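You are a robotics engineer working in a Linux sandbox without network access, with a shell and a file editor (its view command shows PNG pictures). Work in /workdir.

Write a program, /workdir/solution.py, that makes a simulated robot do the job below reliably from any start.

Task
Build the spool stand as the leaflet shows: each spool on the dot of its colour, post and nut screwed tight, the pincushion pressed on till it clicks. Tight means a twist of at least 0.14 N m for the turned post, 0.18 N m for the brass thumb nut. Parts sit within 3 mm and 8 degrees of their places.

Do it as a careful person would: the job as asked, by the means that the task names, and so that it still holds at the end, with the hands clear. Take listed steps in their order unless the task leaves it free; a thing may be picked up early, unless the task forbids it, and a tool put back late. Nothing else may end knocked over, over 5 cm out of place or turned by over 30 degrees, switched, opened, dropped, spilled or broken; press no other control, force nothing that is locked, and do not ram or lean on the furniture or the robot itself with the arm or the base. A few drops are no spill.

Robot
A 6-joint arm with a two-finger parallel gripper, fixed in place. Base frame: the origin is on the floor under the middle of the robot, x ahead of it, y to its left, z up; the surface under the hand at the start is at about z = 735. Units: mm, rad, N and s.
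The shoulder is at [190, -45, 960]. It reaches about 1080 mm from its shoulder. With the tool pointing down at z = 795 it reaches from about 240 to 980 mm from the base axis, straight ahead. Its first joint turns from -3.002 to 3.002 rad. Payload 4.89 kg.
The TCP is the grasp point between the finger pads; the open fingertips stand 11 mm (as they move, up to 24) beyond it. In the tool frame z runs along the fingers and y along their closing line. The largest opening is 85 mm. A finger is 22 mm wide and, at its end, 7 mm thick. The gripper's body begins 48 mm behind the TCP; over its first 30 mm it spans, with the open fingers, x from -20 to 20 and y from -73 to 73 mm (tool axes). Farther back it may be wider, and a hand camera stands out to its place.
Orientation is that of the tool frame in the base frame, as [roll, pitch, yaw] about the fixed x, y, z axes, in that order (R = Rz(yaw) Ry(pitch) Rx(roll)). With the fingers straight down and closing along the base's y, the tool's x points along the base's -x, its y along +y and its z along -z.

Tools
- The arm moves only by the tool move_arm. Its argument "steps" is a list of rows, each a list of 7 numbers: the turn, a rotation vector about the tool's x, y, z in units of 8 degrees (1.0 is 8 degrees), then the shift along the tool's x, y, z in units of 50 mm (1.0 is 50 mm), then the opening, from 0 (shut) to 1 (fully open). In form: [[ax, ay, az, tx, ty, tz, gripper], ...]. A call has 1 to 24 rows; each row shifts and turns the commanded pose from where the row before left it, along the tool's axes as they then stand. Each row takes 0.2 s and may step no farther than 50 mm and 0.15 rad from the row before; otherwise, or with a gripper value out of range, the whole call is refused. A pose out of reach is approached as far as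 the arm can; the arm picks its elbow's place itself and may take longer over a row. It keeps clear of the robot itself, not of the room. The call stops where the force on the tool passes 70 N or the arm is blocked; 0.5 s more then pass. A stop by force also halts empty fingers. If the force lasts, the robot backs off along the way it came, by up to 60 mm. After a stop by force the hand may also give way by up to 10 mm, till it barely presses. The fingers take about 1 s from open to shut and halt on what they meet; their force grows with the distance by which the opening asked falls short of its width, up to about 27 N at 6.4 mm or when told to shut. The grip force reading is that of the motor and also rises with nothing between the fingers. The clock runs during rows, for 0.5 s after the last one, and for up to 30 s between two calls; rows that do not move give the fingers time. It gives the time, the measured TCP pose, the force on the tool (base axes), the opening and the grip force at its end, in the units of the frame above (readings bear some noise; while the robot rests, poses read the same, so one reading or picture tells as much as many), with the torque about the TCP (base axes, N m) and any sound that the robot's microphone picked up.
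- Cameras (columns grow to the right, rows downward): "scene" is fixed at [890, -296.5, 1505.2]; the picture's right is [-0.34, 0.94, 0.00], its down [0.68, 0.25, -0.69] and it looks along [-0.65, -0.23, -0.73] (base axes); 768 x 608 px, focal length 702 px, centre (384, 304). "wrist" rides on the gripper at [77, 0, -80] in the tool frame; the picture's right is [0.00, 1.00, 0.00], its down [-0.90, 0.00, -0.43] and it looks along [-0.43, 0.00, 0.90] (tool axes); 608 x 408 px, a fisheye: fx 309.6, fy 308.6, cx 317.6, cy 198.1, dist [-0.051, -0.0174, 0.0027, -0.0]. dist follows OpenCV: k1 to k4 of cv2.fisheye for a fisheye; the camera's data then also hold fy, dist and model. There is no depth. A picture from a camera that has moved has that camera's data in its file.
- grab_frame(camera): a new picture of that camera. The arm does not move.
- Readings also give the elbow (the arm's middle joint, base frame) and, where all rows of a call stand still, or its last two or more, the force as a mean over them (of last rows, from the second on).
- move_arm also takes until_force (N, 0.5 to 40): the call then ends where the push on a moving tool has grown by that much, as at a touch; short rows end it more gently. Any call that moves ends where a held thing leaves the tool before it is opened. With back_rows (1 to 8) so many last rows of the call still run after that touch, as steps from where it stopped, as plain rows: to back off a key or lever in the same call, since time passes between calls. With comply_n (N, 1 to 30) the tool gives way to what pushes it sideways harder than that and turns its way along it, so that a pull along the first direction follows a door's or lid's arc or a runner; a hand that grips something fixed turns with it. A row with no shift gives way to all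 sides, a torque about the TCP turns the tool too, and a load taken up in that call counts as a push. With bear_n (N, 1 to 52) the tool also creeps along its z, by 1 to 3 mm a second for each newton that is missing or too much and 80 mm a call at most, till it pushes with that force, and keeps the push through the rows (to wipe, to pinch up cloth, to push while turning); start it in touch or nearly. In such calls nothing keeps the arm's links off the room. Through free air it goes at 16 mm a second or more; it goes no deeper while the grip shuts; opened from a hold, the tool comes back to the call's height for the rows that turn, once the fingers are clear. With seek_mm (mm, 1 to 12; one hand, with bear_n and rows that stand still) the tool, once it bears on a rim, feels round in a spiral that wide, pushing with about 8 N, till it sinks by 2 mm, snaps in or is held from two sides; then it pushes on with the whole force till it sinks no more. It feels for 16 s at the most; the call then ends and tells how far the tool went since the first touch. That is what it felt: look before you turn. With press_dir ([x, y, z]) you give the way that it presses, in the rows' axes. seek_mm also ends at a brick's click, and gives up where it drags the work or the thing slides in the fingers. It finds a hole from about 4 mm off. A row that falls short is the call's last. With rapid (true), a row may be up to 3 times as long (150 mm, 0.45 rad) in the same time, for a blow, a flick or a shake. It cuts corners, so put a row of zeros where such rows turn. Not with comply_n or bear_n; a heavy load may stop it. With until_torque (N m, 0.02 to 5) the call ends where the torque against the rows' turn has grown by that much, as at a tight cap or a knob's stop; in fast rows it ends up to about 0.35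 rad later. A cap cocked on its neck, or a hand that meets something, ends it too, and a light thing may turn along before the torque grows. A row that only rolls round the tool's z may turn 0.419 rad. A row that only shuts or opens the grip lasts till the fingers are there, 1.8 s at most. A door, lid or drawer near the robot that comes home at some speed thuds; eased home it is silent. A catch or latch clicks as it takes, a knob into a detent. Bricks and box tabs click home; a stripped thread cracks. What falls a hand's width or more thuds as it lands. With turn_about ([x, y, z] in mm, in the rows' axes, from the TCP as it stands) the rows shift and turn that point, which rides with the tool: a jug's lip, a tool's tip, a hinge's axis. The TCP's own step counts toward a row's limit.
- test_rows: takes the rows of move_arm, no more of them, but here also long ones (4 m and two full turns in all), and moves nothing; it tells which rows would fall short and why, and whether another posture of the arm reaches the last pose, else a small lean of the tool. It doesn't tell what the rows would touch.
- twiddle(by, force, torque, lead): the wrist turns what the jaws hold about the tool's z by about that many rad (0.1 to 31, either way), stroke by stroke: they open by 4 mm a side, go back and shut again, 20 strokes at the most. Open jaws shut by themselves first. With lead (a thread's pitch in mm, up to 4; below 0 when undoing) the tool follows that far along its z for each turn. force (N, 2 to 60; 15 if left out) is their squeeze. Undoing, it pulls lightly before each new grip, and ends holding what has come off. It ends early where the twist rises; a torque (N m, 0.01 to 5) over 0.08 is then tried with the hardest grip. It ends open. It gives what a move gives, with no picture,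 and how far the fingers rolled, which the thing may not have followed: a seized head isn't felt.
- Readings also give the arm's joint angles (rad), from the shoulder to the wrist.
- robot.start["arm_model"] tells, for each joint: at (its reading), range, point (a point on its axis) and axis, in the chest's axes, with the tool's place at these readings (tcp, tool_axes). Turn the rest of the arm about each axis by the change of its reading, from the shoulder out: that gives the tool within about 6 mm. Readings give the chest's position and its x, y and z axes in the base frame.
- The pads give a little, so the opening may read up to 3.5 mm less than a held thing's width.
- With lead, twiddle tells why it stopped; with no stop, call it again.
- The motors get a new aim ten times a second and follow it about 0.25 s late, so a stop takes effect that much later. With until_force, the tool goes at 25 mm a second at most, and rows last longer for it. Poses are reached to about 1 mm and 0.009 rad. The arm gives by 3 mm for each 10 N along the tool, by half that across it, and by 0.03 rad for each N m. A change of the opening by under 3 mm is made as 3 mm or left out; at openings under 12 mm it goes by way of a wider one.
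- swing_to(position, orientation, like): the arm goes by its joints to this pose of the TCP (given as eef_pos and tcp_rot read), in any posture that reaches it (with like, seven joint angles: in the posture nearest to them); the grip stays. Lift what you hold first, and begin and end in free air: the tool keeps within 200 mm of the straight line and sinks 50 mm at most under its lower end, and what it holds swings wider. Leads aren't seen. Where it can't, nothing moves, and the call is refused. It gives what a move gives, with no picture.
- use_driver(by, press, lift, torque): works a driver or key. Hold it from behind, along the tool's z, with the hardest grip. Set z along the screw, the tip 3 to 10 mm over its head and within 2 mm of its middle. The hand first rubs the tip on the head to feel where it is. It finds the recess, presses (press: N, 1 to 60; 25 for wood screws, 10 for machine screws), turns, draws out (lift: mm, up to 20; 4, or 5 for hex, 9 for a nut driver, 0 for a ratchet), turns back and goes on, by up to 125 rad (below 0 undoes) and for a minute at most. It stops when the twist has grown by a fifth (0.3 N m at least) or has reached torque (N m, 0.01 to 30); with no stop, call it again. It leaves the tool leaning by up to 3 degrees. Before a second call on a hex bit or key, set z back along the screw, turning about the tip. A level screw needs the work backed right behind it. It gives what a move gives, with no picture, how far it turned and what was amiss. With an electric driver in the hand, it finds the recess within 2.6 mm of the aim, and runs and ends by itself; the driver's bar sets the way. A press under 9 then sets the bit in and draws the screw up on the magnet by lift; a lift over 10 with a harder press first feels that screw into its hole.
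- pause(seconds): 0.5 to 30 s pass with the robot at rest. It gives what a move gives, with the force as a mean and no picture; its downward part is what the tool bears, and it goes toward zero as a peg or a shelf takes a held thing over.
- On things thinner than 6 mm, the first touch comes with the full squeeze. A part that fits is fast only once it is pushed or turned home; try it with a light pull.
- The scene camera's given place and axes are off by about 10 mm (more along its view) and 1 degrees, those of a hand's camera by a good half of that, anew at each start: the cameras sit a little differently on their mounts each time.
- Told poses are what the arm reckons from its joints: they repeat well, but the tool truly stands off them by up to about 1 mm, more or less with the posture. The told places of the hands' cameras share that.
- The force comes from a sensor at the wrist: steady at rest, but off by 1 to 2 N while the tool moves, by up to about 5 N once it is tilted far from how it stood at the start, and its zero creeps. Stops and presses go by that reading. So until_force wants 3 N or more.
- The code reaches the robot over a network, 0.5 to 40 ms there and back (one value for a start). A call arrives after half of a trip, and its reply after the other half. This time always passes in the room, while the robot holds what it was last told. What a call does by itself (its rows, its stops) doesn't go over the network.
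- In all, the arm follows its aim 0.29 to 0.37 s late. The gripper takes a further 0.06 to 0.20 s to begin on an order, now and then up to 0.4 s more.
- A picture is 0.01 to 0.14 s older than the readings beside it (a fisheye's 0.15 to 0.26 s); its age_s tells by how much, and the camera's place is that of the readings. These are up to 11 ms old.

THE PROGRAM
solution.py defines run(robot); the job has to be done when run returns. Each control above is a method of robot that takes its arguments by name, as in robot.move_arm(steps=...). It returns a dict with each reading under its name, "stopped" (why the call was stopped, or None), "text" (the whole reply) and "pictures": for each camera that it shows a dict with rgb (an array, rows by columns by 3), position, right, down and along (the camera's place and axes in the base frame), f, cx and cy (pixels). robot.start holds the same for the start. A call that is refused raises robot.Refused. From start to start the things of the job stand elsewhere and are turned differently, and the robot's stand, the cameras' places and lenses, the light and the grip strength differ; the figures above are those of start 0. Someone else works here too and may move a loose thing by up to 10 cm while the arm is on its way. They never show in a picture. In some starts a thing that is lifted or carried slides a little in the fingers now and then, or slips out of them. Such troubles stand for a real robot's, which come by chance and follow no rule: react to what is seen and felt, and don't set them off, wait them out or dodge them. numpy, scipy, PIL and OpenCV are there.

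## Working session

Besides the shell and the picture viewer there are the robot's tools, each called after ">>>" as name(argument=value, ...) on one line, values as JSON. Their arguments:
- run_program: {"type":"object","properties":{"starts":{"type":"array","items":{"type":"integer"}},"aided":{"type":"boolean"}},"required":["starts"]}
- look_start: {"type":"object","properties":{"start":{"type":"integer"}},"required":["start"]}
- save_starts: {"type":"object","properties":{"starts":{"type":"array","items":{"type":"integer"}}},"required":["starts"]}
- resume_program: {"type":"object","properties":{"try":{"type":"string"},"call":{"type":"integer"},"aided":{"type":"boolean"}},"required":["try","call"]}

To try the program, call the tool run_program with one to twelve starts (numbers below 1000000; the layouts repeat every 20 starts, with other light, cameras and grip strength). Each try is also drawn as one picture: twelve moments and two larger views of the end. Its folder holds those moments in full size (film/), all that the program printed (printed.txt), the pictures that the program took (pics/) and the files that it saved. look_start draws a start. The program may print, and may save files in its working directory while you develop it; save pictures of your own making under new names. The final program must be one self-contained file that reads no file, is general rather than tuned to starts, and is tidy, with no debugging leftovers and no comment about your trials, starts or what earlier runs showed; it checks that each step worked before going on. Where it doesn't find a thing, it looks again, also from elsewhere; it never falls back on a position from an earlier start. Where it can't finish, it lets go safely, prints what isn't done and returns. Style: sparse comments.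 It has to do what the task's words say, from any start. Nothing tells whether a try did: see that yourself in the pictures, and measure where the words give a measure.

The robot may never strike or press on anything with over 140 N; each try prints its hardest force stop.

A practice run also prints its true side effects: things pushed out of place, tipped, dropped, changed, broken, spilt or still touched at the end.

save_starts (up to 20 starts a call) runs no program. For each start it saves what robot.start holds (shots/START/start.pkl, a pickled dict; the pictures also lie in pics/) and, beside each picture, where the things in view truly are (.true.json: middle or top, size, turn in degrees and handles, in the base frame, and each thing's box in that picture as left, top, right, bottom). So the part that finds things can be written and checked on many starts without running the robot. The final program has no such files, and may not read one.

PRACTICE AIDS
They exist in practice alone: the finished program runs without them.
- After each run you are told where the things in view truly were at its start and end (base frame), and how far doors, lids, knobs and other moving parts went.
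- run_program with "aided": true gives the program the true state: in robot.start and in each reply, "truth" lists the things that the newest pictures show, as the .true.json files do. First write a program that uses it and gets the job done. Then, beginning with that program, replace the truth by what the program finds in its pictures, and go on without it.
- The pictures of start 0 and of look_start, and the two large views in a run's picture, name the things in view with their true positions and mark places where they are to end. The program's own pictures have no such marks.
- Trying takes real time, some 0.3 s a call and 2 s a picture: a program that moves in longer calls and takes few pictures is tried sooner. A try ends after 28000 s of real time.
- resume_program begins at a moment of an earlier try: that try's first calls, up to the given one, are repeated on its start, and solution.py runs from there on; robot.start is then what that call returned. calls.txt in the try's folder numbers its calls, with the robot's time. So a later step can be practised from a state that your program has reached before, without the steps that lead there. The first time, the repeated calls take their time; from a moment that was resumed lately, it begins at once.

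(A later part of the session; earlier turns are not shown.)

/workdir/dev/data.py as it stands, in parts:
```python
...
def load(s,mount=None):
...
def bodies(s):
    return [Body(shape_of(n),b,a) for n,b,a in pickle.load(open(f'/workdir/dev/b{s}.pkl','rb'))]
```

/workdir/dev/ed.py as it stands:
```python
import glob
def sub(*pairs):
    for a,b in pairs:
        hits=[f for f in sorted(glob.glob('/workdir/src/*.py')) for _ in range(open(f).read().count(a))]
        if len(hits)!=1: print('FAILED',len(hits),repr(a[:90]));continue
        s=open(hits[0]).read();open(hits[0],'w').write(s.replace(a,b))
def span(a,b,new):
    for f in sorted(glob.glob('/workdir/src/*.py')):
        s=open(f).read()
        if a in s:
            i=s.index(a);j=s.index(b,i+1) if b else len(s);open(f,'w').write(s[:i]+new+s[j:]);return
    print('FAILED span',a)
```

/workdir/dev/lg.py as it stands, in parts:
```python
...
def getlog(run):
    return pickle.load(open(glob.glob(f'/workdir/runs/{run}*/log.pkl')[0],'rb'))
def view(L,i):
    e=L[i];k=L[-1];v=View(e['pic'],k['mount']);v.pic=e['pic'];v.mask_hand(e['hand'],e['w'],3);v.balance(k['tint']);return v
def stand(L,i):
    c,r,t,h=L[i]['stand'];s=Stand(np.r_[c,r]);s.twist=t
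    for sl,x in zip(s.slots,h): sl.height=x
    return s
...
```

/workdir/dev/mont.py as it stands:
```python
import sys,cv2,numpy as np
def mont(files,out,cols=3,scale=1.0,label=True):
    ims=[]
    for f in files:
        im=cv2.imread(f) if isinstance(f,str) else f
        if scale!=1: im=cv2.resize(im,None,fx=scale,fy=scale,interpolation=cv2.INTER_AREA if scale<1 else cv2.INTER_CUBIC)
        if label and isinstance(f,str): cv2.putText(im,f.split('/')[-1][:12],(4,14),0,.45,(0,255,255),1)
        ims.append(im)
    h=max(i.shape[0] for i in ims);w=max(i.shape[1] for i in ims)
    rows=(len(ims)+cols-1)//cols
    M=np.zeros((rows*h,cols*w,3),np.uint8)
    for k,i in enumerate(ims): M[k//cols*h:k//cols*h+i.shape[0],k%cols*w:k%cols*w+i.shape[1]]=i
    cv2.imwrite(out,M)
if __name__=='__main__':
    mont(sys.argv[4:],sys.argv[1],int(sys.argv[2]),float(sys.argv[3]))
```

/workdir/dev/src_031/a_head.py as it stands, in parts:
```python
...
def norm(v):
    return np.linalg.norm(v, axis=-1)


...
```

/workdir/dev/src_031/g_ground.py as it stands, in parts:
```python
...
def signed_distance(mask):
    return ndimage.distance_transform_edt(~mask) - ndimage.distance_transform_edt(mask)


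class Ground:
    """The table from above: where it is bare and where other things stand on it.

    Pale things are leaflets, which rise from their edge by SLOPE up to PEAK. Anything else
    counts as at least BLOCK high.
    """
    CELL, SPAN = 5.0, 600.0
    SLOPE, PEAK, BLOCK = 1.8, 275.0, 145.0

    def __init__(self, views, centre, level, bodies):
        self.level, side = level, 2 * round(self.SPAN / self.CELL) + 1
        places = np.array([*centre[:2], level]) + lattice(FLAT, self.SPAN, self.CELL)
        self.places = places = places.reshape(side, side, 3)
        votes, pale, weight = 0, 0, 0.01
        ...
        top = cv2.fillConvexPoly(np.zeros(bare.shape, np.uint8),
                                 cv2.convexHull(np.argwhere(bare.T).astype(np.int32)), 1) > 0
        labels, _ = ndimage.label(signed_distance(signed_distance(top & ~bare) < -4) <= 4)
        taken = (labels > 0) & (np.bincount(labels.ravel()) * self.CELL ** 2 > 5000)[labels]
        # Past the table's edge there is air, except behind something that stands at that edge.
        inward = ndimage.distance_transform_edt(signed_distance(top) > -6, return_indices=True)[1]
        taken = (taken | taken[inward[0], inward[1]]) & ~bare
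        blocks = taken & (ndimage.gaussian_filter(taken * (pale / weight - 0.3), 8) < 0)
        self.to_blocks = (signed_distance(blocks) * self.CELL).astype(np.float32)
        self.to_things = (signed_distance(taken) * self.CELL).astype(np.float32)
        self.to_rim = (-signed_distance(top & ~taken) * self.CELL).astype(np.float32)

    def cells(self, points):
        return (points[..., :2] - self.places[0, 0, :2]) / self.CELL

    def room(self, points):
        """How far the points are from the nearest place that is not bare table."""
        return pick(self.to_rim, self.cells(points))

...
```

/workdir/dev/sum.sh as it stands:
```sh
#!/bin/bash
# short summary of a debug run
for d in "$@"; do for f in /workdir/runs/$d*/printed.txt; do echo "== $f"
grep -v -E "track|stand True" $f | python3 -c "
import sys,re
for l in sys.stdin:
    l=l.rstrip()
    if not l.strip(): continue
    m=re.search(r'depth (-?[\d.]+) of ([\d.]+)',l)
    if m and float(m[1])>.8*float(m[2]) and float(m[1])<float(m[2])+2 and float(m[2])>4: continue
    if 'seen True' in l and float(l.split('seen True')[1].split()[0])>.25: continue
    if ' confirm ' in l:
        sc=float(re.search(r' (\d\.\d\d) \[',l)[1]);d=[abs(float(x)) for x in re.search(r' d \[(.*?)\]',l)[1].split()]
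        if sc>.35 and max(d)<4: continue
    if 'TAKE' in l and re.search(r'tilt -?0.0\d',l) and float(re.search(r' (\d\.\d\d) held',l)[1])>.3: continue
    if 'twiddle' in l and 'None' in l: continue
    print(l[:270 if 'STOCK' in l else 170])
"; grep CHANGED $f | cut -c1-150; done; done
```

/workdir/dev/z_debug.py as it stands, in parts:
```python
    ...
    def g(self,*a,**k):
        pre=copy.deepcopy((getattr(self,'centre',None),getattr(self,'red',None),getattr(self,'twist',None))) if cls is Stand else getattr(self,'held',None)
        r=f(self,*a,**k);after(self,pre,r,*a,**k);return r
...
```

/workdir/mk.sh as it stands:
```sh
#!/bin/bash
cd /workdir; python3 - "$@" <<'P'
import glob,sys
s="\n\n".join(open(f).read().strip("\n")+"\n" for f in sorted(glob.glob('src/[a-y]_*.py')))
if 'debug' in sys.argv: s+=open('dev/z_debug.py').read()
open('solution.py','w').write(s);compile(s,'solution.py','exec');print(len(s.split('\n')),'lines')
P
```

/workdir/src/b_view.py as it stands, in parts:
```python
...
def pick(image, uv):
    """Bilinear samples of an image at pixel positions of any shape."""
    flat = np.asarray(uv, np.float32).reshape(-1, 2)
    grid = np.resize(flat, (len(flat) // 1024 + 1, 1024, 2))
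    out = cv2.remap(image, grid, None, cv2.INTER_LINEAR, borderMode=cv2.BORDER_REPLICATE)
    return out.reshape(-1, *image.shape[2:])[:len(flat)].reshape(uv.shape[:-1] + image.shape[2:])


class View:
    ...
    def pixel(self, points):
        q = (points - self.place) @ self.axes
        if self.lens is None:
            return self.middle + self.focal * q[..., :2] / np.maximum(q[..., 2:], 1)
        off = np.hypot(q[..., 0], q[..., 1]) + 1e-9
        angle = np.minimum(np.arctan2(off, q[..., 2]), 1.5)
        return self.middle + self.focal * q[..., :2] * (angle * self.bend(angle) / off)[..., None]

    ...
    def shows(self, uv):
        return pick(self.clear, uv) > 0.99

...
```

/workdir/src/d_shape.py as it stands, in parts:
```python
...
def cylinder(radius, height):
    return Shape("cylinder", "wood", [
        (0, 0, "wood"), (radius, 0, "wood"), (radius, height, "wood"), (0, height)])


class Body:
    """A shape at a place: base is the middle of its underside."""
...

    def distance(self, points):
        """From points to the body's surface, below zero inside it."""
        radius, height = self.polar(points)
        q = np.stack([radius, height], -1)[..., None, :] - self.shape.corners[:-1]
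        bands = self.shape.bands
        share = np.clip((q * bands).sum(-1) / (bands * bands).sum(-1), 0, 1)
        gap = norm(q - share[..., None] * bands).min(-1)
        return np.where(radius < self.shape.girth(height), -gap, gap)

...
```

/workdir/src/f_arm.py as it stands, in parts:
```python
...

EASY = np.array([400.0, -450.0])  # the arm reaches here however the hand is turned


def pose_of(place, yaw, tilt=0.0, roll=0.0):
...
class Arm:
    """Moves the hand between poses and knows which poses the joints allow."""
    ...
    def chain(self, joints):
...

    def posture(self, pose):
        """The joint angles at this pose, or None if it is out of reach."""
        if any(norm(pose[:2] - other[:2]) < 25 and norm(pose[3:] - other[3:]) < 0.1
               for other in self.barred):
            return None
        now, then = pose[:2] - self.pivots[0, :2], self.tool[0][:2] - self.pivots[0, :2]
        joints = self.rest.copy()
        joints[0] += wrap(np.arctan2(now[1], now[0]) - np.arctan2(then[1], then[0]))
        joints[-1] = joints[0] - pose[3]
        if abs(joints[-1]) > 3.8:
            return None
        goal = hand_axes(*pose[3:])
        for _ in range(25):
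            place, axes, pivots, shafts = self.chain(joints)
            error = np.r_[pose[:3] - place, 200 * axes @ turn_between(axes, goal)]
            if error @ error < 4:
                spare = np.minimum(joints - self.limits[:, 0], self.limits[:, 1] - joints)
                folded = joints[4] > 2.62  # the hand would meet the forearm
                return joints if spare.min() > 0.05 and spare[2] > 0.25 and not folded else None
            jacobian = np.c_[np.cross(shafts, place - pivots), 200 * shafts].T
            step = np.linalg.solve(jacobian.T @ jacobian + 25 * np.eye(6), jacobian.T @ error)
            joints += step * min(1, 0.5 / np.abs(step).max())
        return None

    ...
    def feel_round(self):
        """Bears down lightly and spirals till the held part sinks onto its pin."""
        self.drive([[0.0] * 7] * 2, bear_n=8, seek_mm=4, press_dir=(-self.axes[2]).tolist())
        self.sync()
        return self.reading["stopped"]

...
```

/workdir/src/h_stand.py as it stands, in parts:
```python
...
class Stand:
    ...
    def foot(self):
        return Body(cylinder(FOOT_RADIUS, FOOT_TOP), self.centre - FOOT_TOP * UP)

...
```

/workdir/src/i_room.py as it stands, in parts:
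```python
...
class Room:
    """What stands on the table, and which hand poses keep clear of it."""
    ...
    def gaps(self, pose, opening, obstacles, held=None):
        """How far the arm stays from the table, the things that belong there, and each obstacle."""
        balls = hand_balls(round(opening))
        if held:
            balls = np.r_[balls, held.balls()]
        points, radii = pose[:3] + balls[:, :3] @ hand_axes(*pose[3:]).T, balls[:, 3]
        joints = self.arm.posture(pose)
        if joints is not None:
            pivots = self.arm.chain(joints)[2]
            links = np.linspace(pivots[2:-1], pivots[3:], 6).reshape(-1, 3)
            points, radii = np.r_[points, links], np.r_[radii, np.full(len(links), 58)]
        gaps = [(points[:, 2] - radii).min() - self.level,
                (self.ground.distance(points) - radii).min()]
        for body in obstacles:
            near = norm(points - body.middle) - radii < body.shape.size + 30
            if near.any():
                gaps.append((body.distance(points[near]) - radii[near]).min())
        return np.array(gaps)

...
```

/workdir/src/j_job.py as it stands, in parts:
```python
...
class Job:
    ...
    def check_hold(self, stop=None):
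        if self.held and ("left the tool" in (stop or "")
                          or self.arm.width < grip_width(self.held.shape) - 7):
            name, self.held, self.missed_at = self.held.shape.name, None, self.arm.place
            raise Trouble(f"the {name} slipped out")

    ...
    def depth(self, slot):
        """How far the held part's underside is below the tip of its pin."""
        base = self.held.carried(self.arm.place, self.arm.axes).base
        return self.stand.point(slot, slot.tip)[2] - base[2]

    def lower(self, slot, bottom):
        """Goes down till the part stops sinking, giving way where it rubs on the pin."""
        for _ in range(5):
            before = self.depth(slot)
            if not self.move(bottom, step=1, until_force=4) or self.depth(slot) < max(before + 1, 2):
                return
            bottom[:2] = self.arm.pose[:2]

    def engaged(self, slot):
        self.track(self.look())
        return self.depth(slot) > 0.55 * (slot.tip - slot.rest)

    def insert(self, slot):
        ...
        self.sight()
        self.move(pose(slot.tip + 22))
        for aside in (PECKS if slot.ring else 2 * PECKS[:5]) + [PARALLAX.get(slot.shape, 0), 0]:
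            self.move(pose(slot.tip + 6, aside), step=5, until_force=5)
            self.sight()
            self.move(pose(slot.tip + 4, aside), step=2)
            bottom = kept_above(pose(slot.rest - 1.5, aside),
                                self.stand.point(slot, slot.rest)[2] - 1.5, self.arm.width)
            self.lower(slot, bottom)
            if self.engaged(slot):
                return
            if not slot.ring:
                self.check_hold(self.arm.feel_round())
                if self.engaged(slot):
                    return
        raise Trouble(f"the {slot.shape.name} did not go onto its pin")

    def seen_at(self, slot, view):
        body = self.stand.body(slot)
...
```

```bash
cd /workdir; dev/sum.sh 035 | cut -c1-175 | grep -v "^\[.*STOCK" | head -120
```

```text
== /workdir/runs/035_start24/printed.txt
===== orange spool
drop from [ 543.  -587.5  838.9   -2.9    1.4    0. ]
===== yellow spool
drop from [ 316.1 -609.1  828.9   -0.3    1.4    0. ]
===== blue spool
drop from [ 472.4 -332.2  807.5   -0.3    1.4    0. ]
===== purple spool
drop from [ 173.1 -631.6  847.5   -0.3    1.4    0. ]
===== pincushion
drop from [ 283.2 -383.7  834.7   -1.8    1.4    0. ]
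[322s p40] TAKE post w 30.1 0.37 held [39.   0.9 56.5] tilt -0.79 pose [-1.1  0.8  0. ]
[337s p43]  depth 0.0 of 5.5 F [-1.0, -1.3, -2.2] off [-0.1  0.1  5.5]
[435s p46] twiddle 6.301 the twist at the wrist rose to the torque asked for [400.8, -481.1, 846.4]
0.00 0.13 0.15 0.14 0.16 0.20 0.21 0.21 0.21 0.22 0.22 0.19 0.14 0.22 0.32 [550s p47] TIGHT 0.32
[601s p56] TAKE orange spool w 30.1 0.51 held [-17.7   0.8  16.3] tilt 1.57 pose [-0.7 -0.   0. ]
[612s p56] SET DOWN [ 580.3 -600.4  749.2] [-1.  -0.3  0. ]
[627s p58] TAKE orange spool w 30.1 0.39 held [10.   0.8 31.3] tilt -0.57 pose [-2.9  1.  -0. ]
[638s p58] SET DOWN [ 560.3 -600.4  754.6] [0. 0. 1.]
FORCED false sight
[795s p80]   TOUCH [ 0.3 -2.   0.9] [0.2, 1.3, -0.2] [-3.  -0.4  0.4]
[798s p81] TAKE blue spool w 28.7 0.67 held [-12.5   0.4  31.5] tilt 1.18 pose [-3.  -0.4  0.4]
[805s p81]   TOUCH [ 0.7 -2.2  0.5] [0.2, 1.3, 0.3] [-3.4 -0.4 -0. ]
[808s p81] SET DOWN [ 460.5 -340.   749.2] [ 1.  -0.3  0. ]
[824s p83] TAKE blue spool w 30.1 0.38 held [ 9.  1. 32.] tilt -0.57 pose [-0.3  1.   0. ]
[835s p83] SET DOWN [ 460.5 -340.   754.6] [0. 0. 1.]
[891s p91] TAKE purple spool w 30.1 0.44 held [21.6  0.7 16.2] tilt -1.57 pose [-0.7  0.  -0. ]
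[902s p91] SET DOWN [ 160.4 -640.   749.2] [0.7 0.7 0. ]
[914s p92]   TOUCH [ 1.   0.3 38.3] [0.5, -1.2, -1.7] [-2.4  1.  -0. ]
purple spool: the hand met something on its way to the purple spool
[927s p94] TAKE purple spool w 30.1 0.64 held [-17.3   0.7  15.3] tilt 1.57 pose [-2.3 -0.  -0. ]
[936s p94] SET DOWN [ 160.4 -640.   749.2] [0.7 0.7 0. ]
[942s p95]    stop: stopped in row 11: the arm was blocked; the commanded pose is now the measured one [153.1, -649.1, 761.5]
[945s p95]   TOUCH [1.  0.6 2.8] [0.4, -2.5, -1.2] [-2.4  1.   0. ]
[948s p96] TAKE purple spool w 30.1 0.41 held [ 6.1  0.9 33.5] tilt -0.57 pose [-2.4  1.   0. ]
[960s p96] SET DOWN [ 160.4 -640.   754.6] [0. 0. 1.]
[1028s p107]  depth 10.7 of 35.3 F [-0.9, -0.4, -0.5] off [-0.5  0.1 24.6]
[1028s p107]    stop: stopped in row 2: it sank and bears again, or is held from two sides; the commanded pose is now the measured one [401.4, -480.9, 893.5]
[1033s p108]  depth 19.3 of 35.3 F [-0.6, 0.8, -0.8] off [ 0.6  0.7 16. ]
[1041s p110]  depth -1.2 of 35.3 F [0.1, -0.1, -0.2] off [-2.6  0.4 36.5]
[1041s p110]    stop: stopped in row 2: it sank and bears again, or is held from two sides; the commanded pose is now the measured one [400.9, -479.8, 901.0]
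[1049s p111]  depth 11.7 of 35.3 F [-0.3, -0.4, -0.1] off [-0.5  0.6 23.6]
[1056s p113]  depth -0.6 of 35.3 F [-0.9, -0.3, -0.2] off [ 2.8  0.  35.9]
[1056s p113]    stop: stopped in row 2: it sank and bears again, or is held from two sides; the commanded pose is now the measured one [401.5, -481.1, 900.9]
[1062s p114]  depth 11.5 of 35.3 F [-0.4, -0.6, -0.4] off [ 1.   1.  23.8]
[1070s p116]  depth -0.6 of 35.3 F [-0.8, 0.0, 0.1] off [ 0.4  2.4 35.9]
[1070s p116]    stop: stopped in row 2: it sank and bears again, or is held from two sides; the commanded pose is now the measured one [400.8, -480.9, 876.7]
[1084s p120] TWIST -18.3 [-19.0]
[1100s p122] TWIST -1.4 [-2.0]
[1115s p124] TWIST 3.6 [3.0]
[1128s p126] TWIST 2.5 [2.0]
[1140s p128] TAKE nut w 28.0 0.49 held [15.2  0.8 33.7] tilt -0.79 pose [-3.8  0.8  0. ]
FORCED false sight
[1183s p134]  depth 4.2 of 3.8 F [0.6, 0.0, -1.4] off [-0.7  0.4 -0.4]
[1192s p137] TWIST 3.2 [2.0]
[1206s p139] TWIST 1.1 [0.0]
[1346s p140] twiddle 3.491 the twist at the wrist rose to the torque asked for [400.7, -481.0, 902.7]
0.00 0.16 0.17 0.20 0.18 0.19 0.19 0.33 [1422s p141] TIGHT 0.33
[1429s p144] TWIST 0.6 [0.0]
FORCED trouble at pin
bobbin: staged
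FORCED false sight
[1590s p171]    stop: stopped in row 16: the held thing left the tool; the commanded pose is now the measured one [432.4, -588.7, 865.0]
bobbin: the bobbin slipped out
FORCED thimble offset
[1714s p190] TAKE pincushion w 50.8 0.49 held [-3.3 -3.2 -1.3] tilt 2.97 pose [ 0.9  0.7 -0.4]
[1722s p190]   TOUCH [-0.4 -0.8  0.4] [0.4, -0.1, 0.6] [1.3 0.7 0. ]
[1725s p190] SET DOWN [ 299.9 -360.4  757.7] [-0.4 -0.6 -0.6]
[1742s p192] TAKE pincushion w 46.5 0.52 held [15.5  0.4 21.1] tilt -1.18 pose [-2.1  1.1  0. ]
[1753s p192] SET DOWN [ 299.9 -360.4  754.9] [0. 0. 1.]
[1756s p193]  confirm pincushion 0.63 [ 309.3 -351.1  754.9] lean 0.0 d [9.4 9.3 0. ]  err[-0.7  0.9  0.9] tilt0
FORCED no press
[1796s p199]     ['heard: snap'] [-0.5, 2.1, 20.7]
[1798s p199] PRESS 19.8 True
The spool stand is built.
cpu 109
```

```bash
cd /workdir; ls runs/035_start24 runs/035_start24/film | head -40; grep -n -E " 9(0[0-9]|1[0-9]|3[6-9]|4[0-9])\.[0-9]" runs/035_start24/calls.txt | cut -c1-200 | head -30; grep -A12 "FORCED thimble" runs/035_start24/printed.txt | cut -c1-170
```

```text
runs/035_start24:
calls.txt
film
film.png
log.pkl
pics
printed.txt
solution.py

runs/035_start24/film:
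00_0s.png
01_38s.png
02_106s.png
03_175s.png
04_251s.png
05_355s.png
06_593s.png
07_816s.png
08_1062s.png
09_1381s.png
10_1618s.png
11_1801s.png
535:535 900.0 s move_arm
536:536 901.0 s move_arm
537:537 902.3 s move_arm
538:538 902.4 s test_rows
539:539 908.0 s move_arm
540:540 909.3 s move_arm
541:541 910.5 s move_arm
542:542 911.5 s pause
543:543 911.5 s grab_frame
544:544 912.0 s test_rows
545:545 912.9 s move_arm
546:546 914.5 s move_arm
547:547 915.3 s move_arm
548:548 916.6 s move_arm
549:549 919.1 s move_arm
564:564 938.3 s move_arm
565:565 939.5 s move_arm
566:566 940.5 s pause
567:567 940.5 s grab_frame
568:568 941.0 s test_rows
569:569 941.9 s move_arm
570:570 944.9 s move_arm
571:571 945.7 s move_arm
572:572 947.2 s move_arm
573:573 948.2 s pause
574:574 948.2 s grab_frame
FORCED thimble offset
[1684s p186]   stand True 0.69 [ 400.  -480.3  757.7] d [-0.   0.1 -0.1] red 89.6 tw 0.2
[1684s p186]  seen True 0.69 [2.5 2.2 0. ]  err[-3.3 -0.6 -1.3] tilt0
[1687s p187]   stand True 0.65 [ 399.9 -480.7  757.8] d [-0.1 -0.4  0.1] red 89.6 tw 0.2
[1696s p188]   stand True 0.68 [ 399.9 -480.4  757.8] d [0.  0.4 0. ] red 89.6 tw 0.2
[1696s p188]  seen True 0.68 [-0.3 -0.7  0. ]  err[-0.3  2.4 -1.2] tilt0
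[1707s p189]  confirm pincushion 0.52 [ 327.6 -406.3  757.7] lean 2.3 d [-0.2  0.4  0. ]  err[-1.4  1.7  0.7] tilt132
[1714s p190] TAKE pincushion w 50.8 0.49 held [-3.3 -3.2 -1.3] tilt 2.97 pose [ 0.9  0.7 -0.4]
[1722s p190]   TOUCH [-0.4 -0.8  0.4] [0.4, -0.1, 0.6] [1.3 0.7 0. ]
[1725s p190] SET DOWN [ 299.9 -360.4  757.7] [-0.4 -0.6 -0.6]
[1734s p191]  confirm pincushion 0.55 [ 299.4 -360.6  757.7] lean 2.3 d [-0.5 -0.2  0. ]  err[-0.6  0.4  0.7] tilt132
[1742s p192] TAKE pincushion w 46.5 0.52 held [15.5  0.4 21.1] tilt -1.18 pose [-2.1  1.1  0. ]
[1753s p192] SET DOWN [ 299.9 -360.4  754.9] [0. 0. 1.]
```

View /workdir/runs/035_start24/film.png

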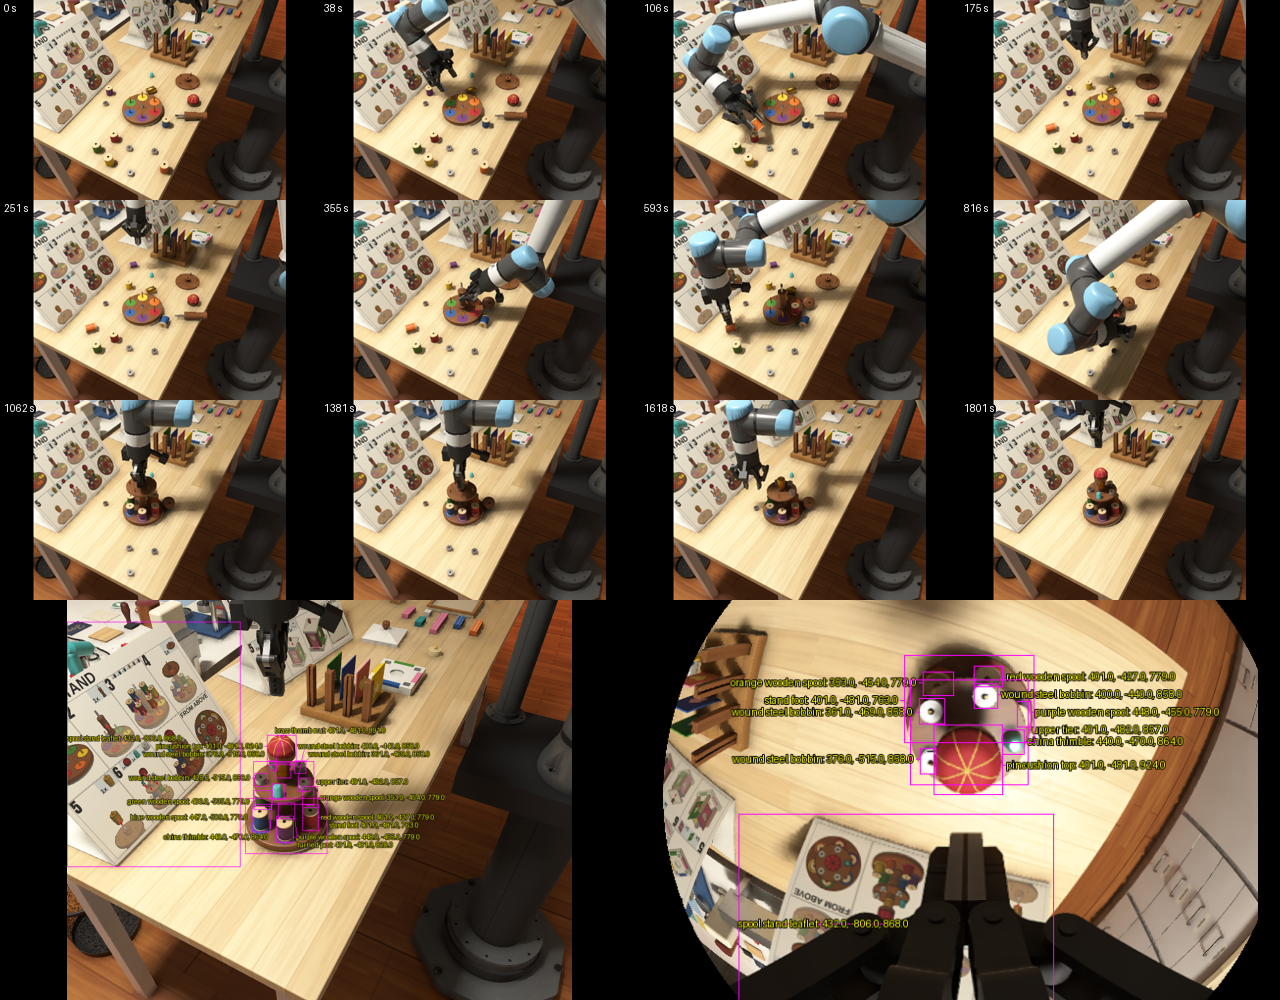

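```bash
cd /workdir/dev; cat t_ground.py | head -30; cat > t_blk.py <<'E'
from lg import *
L=getlog('035_start24')
V=[view(L,i) for i in range(13)]
st=pickle.load(open(glob.glob('/workdir/shots/4/start.pkl')[0],'rb')) if glob.glob('/workdir/shots/4/start.pkl') else None
class R: start=st
arm=Arm(R);s=stand(L,14);room=Room(arm,s,V);g=room.ground
im=np.zeros(g.to_things.shape+(3,),np.uint8);im[g.to_rim>0]=(150,200,220);im[g.to_things<0]=(255,255,255);im[g.to_blocks<0]=(0,0,200)
im=cv2.resize(im,None,fx=3,fy=3,interpolation=cv2.INTER_NEAREST)
pose=np.array([153.1,-649.1,761.5,-2.4,1.0,0]);j=arm.posture(pose);pv=arm.chain(j)[2];print(j,pv,room.gaps(pose,45,[]))
for p in [*pv[2:],pose[:3]]: cv2.circle(im,tuple((g.cells(p)*3).astype(int).tolist()),35 if p is not pose else 3,(0,128,0),1)
mont([im,cv2.resize(L[1]['pic']['rgb'][:,:,::-1],None,fx=1.1,fy=1.1)],'a.png',2)
E
python3 t_blk.py
```

```text
from data import *
ims=[]
for s in range(20):
    V,T=load(s);B=bodies(s);foot=np.load(f'dev/cal{s}.npy')[:4];z=foot[2]-23.7;F=Body(cylinder(78,23.7),[*foot[:2],z])
    g=Ground(V[:11],foot,z,B+[F])
    P=g.places;v=V[0]
    M=np.zeros(P.shape);w=0
    for v in V[:6]:
        uv=v.pixel(P);sh=(v.shows(uv)*(380/norm(P-v.place))**12)[...,None];M+=sh*pick(v.raw,uv);w=w+sh
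    im=cv2.resize((M/(w+1e-9))[...,::-1].astype(np.uint8),None,fx=2,fy=2)
    for m,c in ((g.to_things<0,(0,0,255)),(g.to_blocks<-5,(255,0,0))):
        cs,_=cv2.findContours(cv2.resize(m.astype(np.uint8),None,fx=2,fy=2,interpolation=cv2.INTER_NEAREST),cv2.RETR_LIST,cv2.CHAIN_APPROX_NONE);cv2.drawContours(im,cs,-1,c,2 if c[2] else 1)
    im=im[::-1][130:-70,20:-90].copy();cv2.putText(im,str(s),(4,16),0,.6,(255,255,255),2);ims.append(im)
mont([cv2.resize(i,None,fx=.7,fy=.7,interpolation=cv2.INTER_AREA) for i in ims],'dev/a.png',5)
[-1.81  1.07  1.01  1.17  1.09  0.34] [[  59.9    -0.2   960.  ]
 [ 193.87  -33.45  960.  ]
 [ -23.21 -364.54 1162.6 ]
 [-105.7  -696.75  971.51]
 [  17.58 -727.29  971.55]
 [  64.96 -729.72  838.24]] [5.67 9.79]
```

View /workdir/dev/a.png

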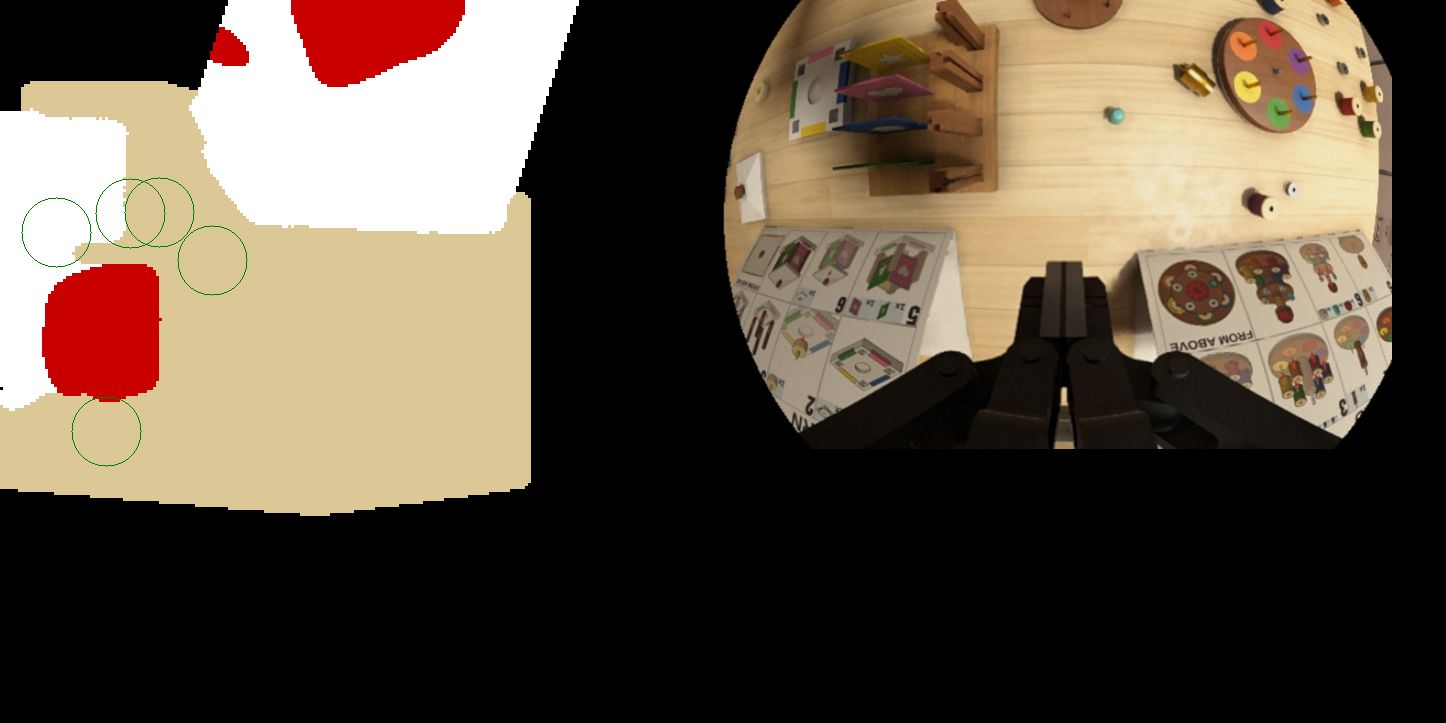

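```bash
cd /workdir/dev; cat > t_geo.py <<'E'
from lg import *
st=pickle.load(open('/workdir/shots/4/start.pkl','rb'))
class R: start=st
arm=Arm(R);pose=np.array([400,-450,900,-1.57,0,0]);j=arm.posture(pose);pl,ax,pv,sh=arm.chain(j)
print(j);print((pv-pl)@ax);print(sh@ax)
E
python3 t_geo.py; python3 - <<'E'
import cv2
a=cv2.imread('/workdir/runs/035_start24/film/07_816s.png');b=cv2.imread('/workdir/runs/035_start24/film/06_593s.png');print(a.shape)
cv2.imwrite('/workdir/dev/b.png',cv2.hconcat([a,b]))
E
```

```text
[-1.16  0.3   1.88  2.18  1.57  0.41]
[[ 449.77 -339.47  -61.3 ]
 [ 504.32 -212.67  -61.3 ]
 [ 336.56 -283.07 -467.12]
 [  41.69 -156.27 -242.05]
 [  91.94  -39.63 -242.05]
 [   0.03   -0.07 -142.  ]]
[[-0.    0.   -1.  ]
 [ 0.4   0.92  0.  ]
 [ 0.4   0.92  0.  ]
 [-0.4  -0.92 -0.  ]
 [ 0.92 -0.4   0.  ]
 [-0.    0.    1.  ]]
(400, 640, 3)
```

View /workdir/dev/b.png

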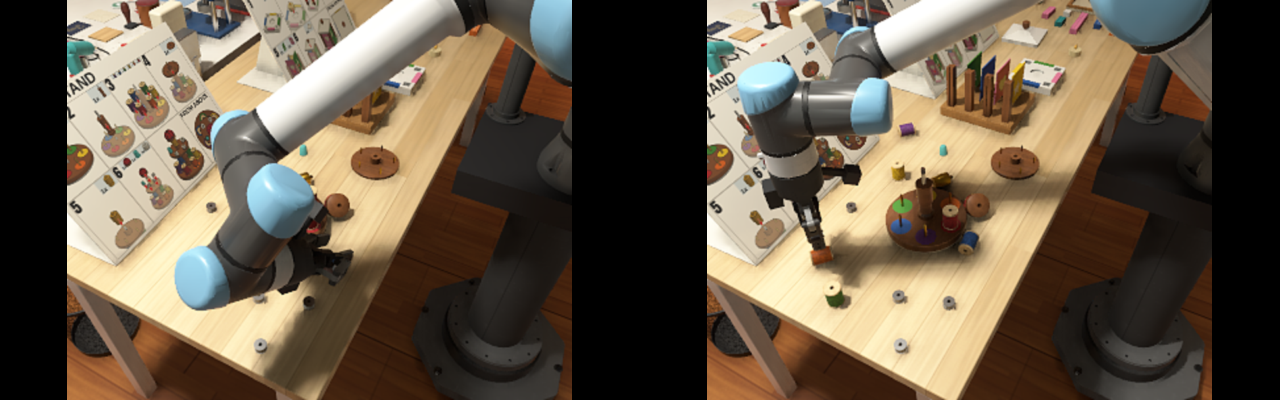

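```bash
cd /workdir/dev; cat t_plan.py; ls ../shots | tr '\n' ' '
```

```text
from data import *
class R: pass
def mkroom(s):
    r=R();r.start=pickle.load(open(f'shots/{s}/start.pkl','rb'));arm=Arm(r)
    V,T=load(s);foot=np.load(f'dev/cal{s}.npy')[:4];room=Room.__new__(Room);room.arm=arm;room.stand=Stand(foot);room.level=foot[2]-FOOT_TOP
    room.loose=bodies(s);room.refuted=[];room.ground=Ground(V[:11],foot,room.level,room.bodies());return room
if __name__=='__main__':
  for s in map(int,sys.argv[1:]):
    room=mkroom(s);t0=time.time();out=[]
    for slot in room.stand.slots:
        b=[b for b in room.loose if b.shape is slot.shape][0]
        c,p,o=room.best_grasp(b)
        if p is None: out.append(f'{slot.shape.name} NONE')
        else:
            g=room.gaps(p,o,room.obstacles(b))
            room.loose.remove(b);held=b.within(p[:3],hand_axes(*p[3:]))
            c2,y=room.best_placing(slot,held,YAWS) if abs(upright_tilt(held))<.9 else (-1,0)
            if c>45 or c2>(100 if slot.ring==TIER_RING else 40): out.append(f'{slot.shape.name[:6]} c{c:.0f} t{p[4]:.1f} r{p[5]:.1f} g{g[1]:.0f}/{g[2:].min() if len(g)>2 else 99:.0f} p{c2:.0f}')
        slot.height=slot.seat
    print(s,f'{time.time()-t0:.0f}s','; '.join(out))
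0 1 10 11 12 13 14 15 16 17 18 19 2 3 4 5 6 7 8 9 
```

```bash
cd /workdir; cp -r src dev/src_035; (python3 dev/t_plan.py 0 1 2 3 4 5 6 7 8 9 > /tmp/p0 & python3 dev/t_plan.py 10 11 12 13 14 15 16 17 18 19 > /tmp/p1; wait); cat /tmp/p0 /tmp/p1 | tee /tmp/plan_before.txt
cd dev; cat > e7.py <<'E'
from ed import *
sub(('''    Pale things are leaflets, which rise from their edge by SLOPE up to PEAK. Anything else
    counts as at least BLOCK high.
''','''    Pale things are leaflets, which rise from their front edge by SLOPE up to PEAK and have
    steep sides. Anything else counts as at least BLOCK high.
'''),
('''        self.to_blocks = (signed_distance(blocks) * self.CELL).astype(np.float32)
        self.to_things = (signed_distance(taken) * self.CELL).astype(np.float32)
''','''        depth = ndimage.distance_transform_edt(taken, (self.CELL, 6 * self.CELL))
        heights = np.maximum(np.minimum(20 + self.SLOPE * depth, self.PEAK) * taken,
                             self.BLOCK * blocks)
        solid = np.arange(0, self.PEAK + 120, self.CELL) < heights[..., None]
        self.to_things = self.CELL * np.where(solid, 0.5 - ndimage.distance_transform_edt(solid),
                                              ndimage.distance_transform_edt(~solid) - 0.5)
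'''),
('''            pivots = self.arm.chain(joints)[2]
            links = np.linspace(pivots[2:-1], pivots[3:], 6).reshape(-1, 3)
            points, radii = np.r_[points, links], np.r_[radii, np.full(len(links), 58)]
''','''            links = self.arm.links(joints)
            points, radii = np.r_[points, links], np.r_[radii, np.full(len(links), LINK_RADIUS)]
'''),
('''    def posture(self, pose):''','''    def links(self, joints):
        """Points along the arm from the elbow to the middle of the wrist."""
        _, _, pivots, shafts = self.chain(joints)
        pivots[-1] += shafts[-1] * ((pivots[-2] - pivots[-1]) @ shafts[-1])
        return np.linspace(pivots[2:-1], pivots[3:], 6).reshape(-1, 3)

    def posture(self, pose):'''),
("the arm reaches here however the hand is turned\n","the arm reaches here however the hand is turned\nLINK_RADIUS = 62.0\n"),
('''            self.lower(slot, bottom)
            if self.engaged(slot):
                return
            if not slot.ring:
                self.check_hold(self.arm.feel_round())
                if self.engaged(slot):
                    return
''','''            self.lower(slot, bottom)
            sunk = -np.inf
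            while not self.engaged(slot):
                if slot.ring or self.depth(slot) < sunk + 2:
                    break
                sunk = self.depth(slot)
                self.check_hold(self.arm.feel_round())
            else:
                return
'''))
span('''    def distance(self, points):
        cells, up =''',None,'''    def distance(self, points):
        cells = np.c_[self.cells(points)[:, ::-1], (points[:, 2] - self.level) / self.CELL]
        return ndimage.map_coordinates(self.to_things, cells.T, order=1, mode="nearest")
''')
E
python3 e7.py; cd ..; (python3 dev/t_plan.py 0 1 2 3 4 5 6 7 8 9 > /tmp/p0 & python3 dev/t_plan.py 10 11 12 13 14 15 16 17 18 19 > /tmp/p1; wait); echo AFTER; cat /tmp/p0 /tmp/p1
```

```text
0 4s post c257 t0.7 r0.0 g11/13 p-1
1 3s nut c152 t0.0 r0.0 g31/99 p-1
2 3s post c153 t0.0 r0.0 g70/26 p-1; nut c152 t0.0 r0.0 g69/36 p-1
3 6s post c285 t0.0 r-0.3 g7/70 p-1; nut c206 t0.4 r-0.2 g76/8 p-1
4 4s 
5 6s post c218 t-0.4 r0.0 g14/23 p-1; nut c153 t0.0 r0.0 g17/99 p-1
6 4s post c151 t0.0 r0.0 g74/99 p-1
7 5s post c153 t0.0 r0.0 g76/99 p-1
8 4s post c153 t0.0 r0.0 g54/70 p-1; nut c153 t0.0 r0.0 g70/22 p-1
9 8s post c920 t-0.4 r0.2 g-3/99 p-1; nut c150 t0.0 r0.0 g69/22 p-1
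10 4s post c154 t0.0 r0.0 g52/99 p-1; thimbl c472 t-0.3 r0.0 g-2/99 p33
11 4s nut c151 t0.0 r0.0 g69/99 p-1
12 3s nut c154 t0.0 r0.0 g8/17 p-1
13 3s post c151 t0.0 r0.0 g29/99 p-1; nut c1724 t0.0 r-0.3 g-9/99 p-1
14 3s 
15 4s post c152 t0.0 r0.0 g20/99 p-1; nut c154 t0.0 r0.0 g56/99 p-1
16 3s nut c150 t0.0 r0.0 g93/99 p-1
17 4s nut c153 t0.0 r0.0 g29/99 p-1
18 4s post c153 t0.0 r0.0 g70/24 p-1; nut c154 t0.0 r0.0 g36/11 p-1
19 6s nut c201 t0.7 r0.0 g6/99 p-1
AFTER
0 5s post c261 t0.7 r0.0 g8/13 p-1
1 5s nut c152 t0.0 r0.0 g28/99 p-1
2 4s post c153 t0.0 r0.0 g24/26 p-1; nut c152 t0.0 r0.0 g81/36 p-1
3 6s post c307 t-0.4 r-0.3 g6/27 p-1; nut c206 t0.4 r-0.2 g74/8 p-1
4 4s 
5 5s post c218 t-0.4 r0.0 g12/23 p-1; nut c206 t0.0 r-0.3 g14/99 p-1
6 4s post c151 t0.0 r0.0 g91/99 p-1
7 5s post c153 t0.0 r0.0 g71/99 p-1; pincus c533 t0.3 r0.0 g-2/99 p0
8 3s post c173 t-0.4 r0.0 g10/24 p-1; nut c153 t0.0 r0.0 g54/22 p-1
9 7s post c815 t0.4 r0.3 g-2/99 p-1
10 3s post c174 t-0.4 r0.0 g15/24 p-1; thimbl c323 t-0.3 r0.0 g-0/99 p33
11 5s nut c157 t0.0 r0.0 g8/99 p-1
12 3s nut c169 t0.0 r0.0 g6/17 p-1
13 4s post c177 t0.4 r0.0 g8/99 p-1; nut c1383 t0.0 r-0.3 g-6/99 p-1
14 3s 
15 4s post c182 t0.0 r0.2 g15/99 p-1; nut c154 t0.0 r0.0 g45/99 p-1
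16 5s nut c150 t0.0 r0.0 g90/99 p-1
17 3s nut c183 t0.0 r0.2 g22/99 p-1
18 3s post c153 t0.0 r0.0 g34/24 p-1; nut c154 t0.0 r0.0 g33/11 p-1
19 4s nut c228 t0.7 r0.0 g3/99 p-1
```

```bash
cd /workdir; cat > dev/t_ground.py <<'E'
from data import *
ims=[]
for s in map(int,sys.argv[1:]):
    V,T=load(s);B=bodies(s);foot=np.load(f'dev/cal{s}.npy')[:4];z=foot[2]-23.7;F=Body(cylinder(78,23.7),[*foot[:2],z])
    g=Ground(V[:11],foot,z,B+[F])
    P=g.places;v=V[0]
    M=np.zeros(P.shape);w=0
    for v in V[:6]:
        uv=v.pixel(P);sh=(v.shows(uv)*(380/norm(P-v.place))**12)[...,None];M+=sh*pick(v.raw,uv);w=w+sh
    im=cv2.resize((M/(w+1e-9))[...,::-1].astype(np.uint8),None,fx=2,fy=2)
    for k,c in ((0,(0,0,255)),(20,(0,160,0)),(40,(255,0,0))):
        m=g.to_things[...,k]<0
        cs,_=cv2.findContours(cv2.resize(m.astype(np.uint8),None,fx=2,fy=2,interpolation=cv2.INTER_NEAREST),cv2.RETR_LIST,cv2.CHAIN_APPROX_NONE);cv2.drawContours(im,cs,-1,c,1)
    im=im[::-1][130:-50,20:-90].copy();cv2.putText(im,str(s),(4,16),0,.6,(255,255,255),2);ims.append(im)
mont([cv2.resize(i,None,fx=1.15,fy=1.15) for i in ims],'dev/a.png',3)
E
python3 dev/t_ground.py 2 7 8 9 10 11 13 17 3
```

```text
(no output)
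```

View /workdir/dev/a.png

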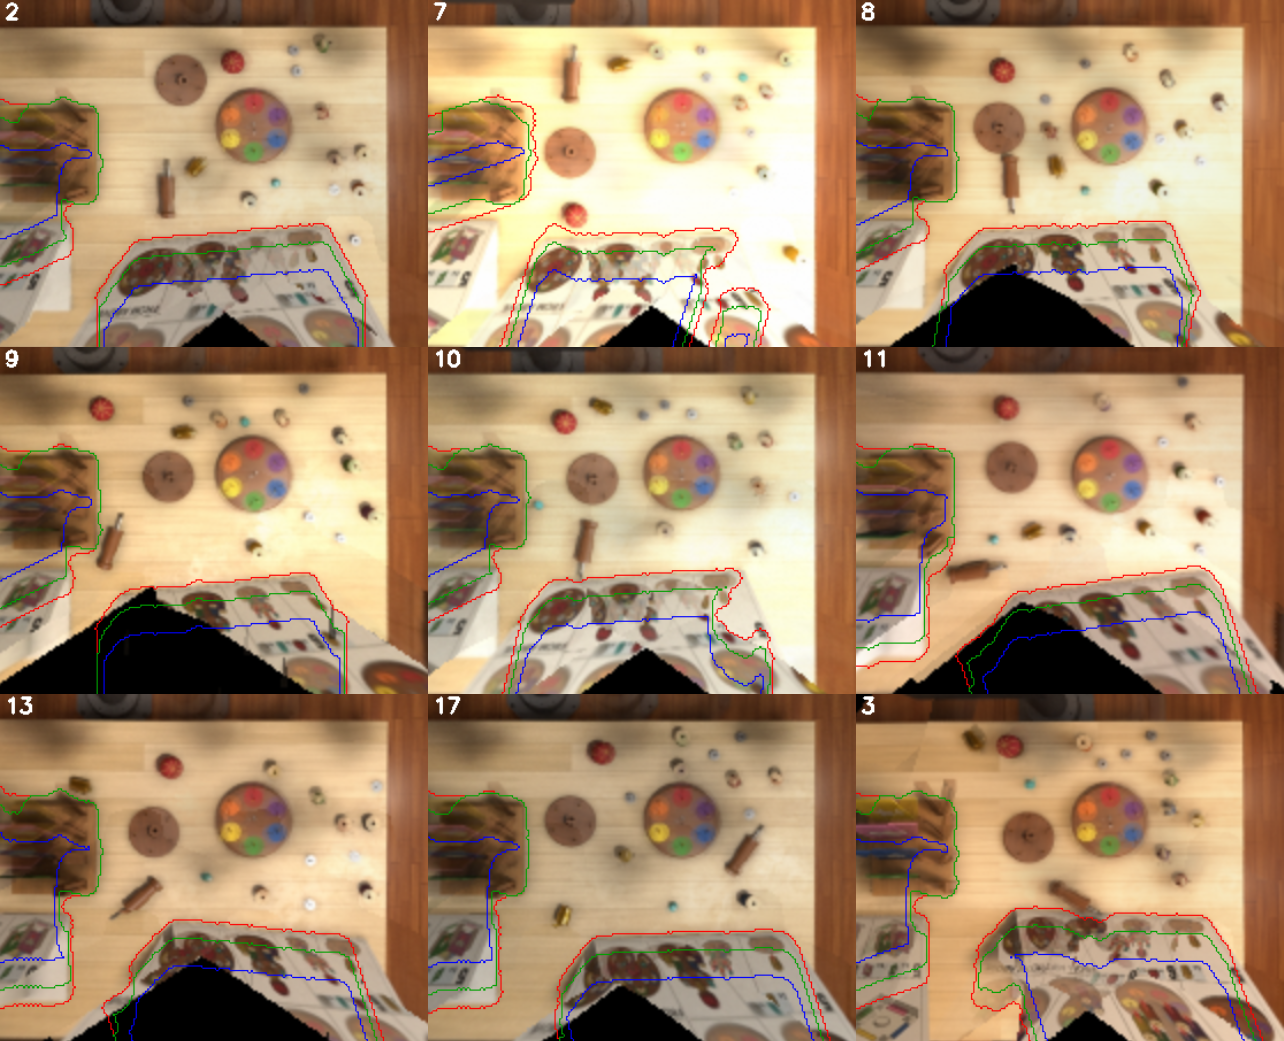

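```bash
cd /workdir/dev; cat > e8.py <<'E'
from ed import *
sub(('''        depth = ndimage.distance_transform_edt(taken, (self.CELL, 6 * self.CELL))
''','''        depth = np.where(blocks, ndimage.distance_transform_edt(taken),
                         ndimage.distance_transform_edt(taken, (1, 4))) * self.CELL
'''))
E
python3 e8.py; cd ..; (python3 dev/t_plan.py 0 1 2 3 4 5 6 7 8 9 > /tmp/p0 & python3 dev/t_plan.py 10 11 12 13 14 15 16 17 18 19 > /tmp/p1; wait); cat /tmp/p0 /tmp/p1; cd dev; sed -i '/^im=np.zeros/,/^im=cv2/d;/^for p in/d;/^mont/d' t_blk.py; python3 t_blk.py
```

```text
0 5s post c261 t0.7 r0.0 g8/13 p-1
1 3s nut c152 t0.0 r0.0 g28/99 p-1
2 4s post c153 t0.0 r0.0 g73/26 p-1; nut c152 t0.0 r0.0 g92/36 p-1
3 6s post c307 t-0.4 r-0.3 g6/27 p-1; nut c206 t0.4 r-0.2 g74/8 p-1
4 4s 
5 4s post c218 t-0.4 r0.0 g12/23 p-1; nut c153 t0.0 r0.0 g14/99 p-1
6 3s post c151 t0.0 r0.0 g91/99 p-1
7 5s post c153 t0.0 r0.0 g71/99 p-1
8 3s post c153 t0.0 r0.0 g51/70 p-1; nut c153 t0.0 r0.0 g90/22 p-1
9 7s post c815 t0.4 r0.3 g-2/99 p-1
10 4s post c154 t0.0 r0.0 g48/99 p-1; thimbl c323 t-0.3 r0.0 g-0/99 p33
11 5s nut c151 t0.0 r0.0 g69/99 p-1
12 3s nut c169 t0.0 r0.0 g6/17 p-1
13 3s post c151 t0.0 r0.0 g26/99 p-1; nut c1383 t0.0 r-0.3 g-6/99 p-1
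14 4s 
15 3s post c152 t0.0 r0.0 g16/99 p-1; nut c154 t0.0 r0.0 g51/99 p-1
16 4s nut c150 t0.0 r0.0 g90/99 p-1
17 4s nut c153 t0.0 r0.0 g25/99 p-1
18 3s post c153 t0.0 r0.0 g69/24 p-1; nut c154 t0.0 r0.0 g33/11 p-1
19 4s nut c228 t0.7 r0.0 g3/99 p-1
[-1.81  1.07  1.01  1.17  1.09  0.34] [[  59.9    -0.2   960.  ]
 [ 193.87  -33.45  960.  ]
 [ -23.21 -364.54 1162.6 ]
 [-105.7  -696.75  971.51]
 [  17.58 -727.29  971.55]
 [  64.96 -729.72  838.24]] [  5.67 -59.91]
```

```bash
cd /workdir; ./mk.sh debug
```

```text
1908 lines
```

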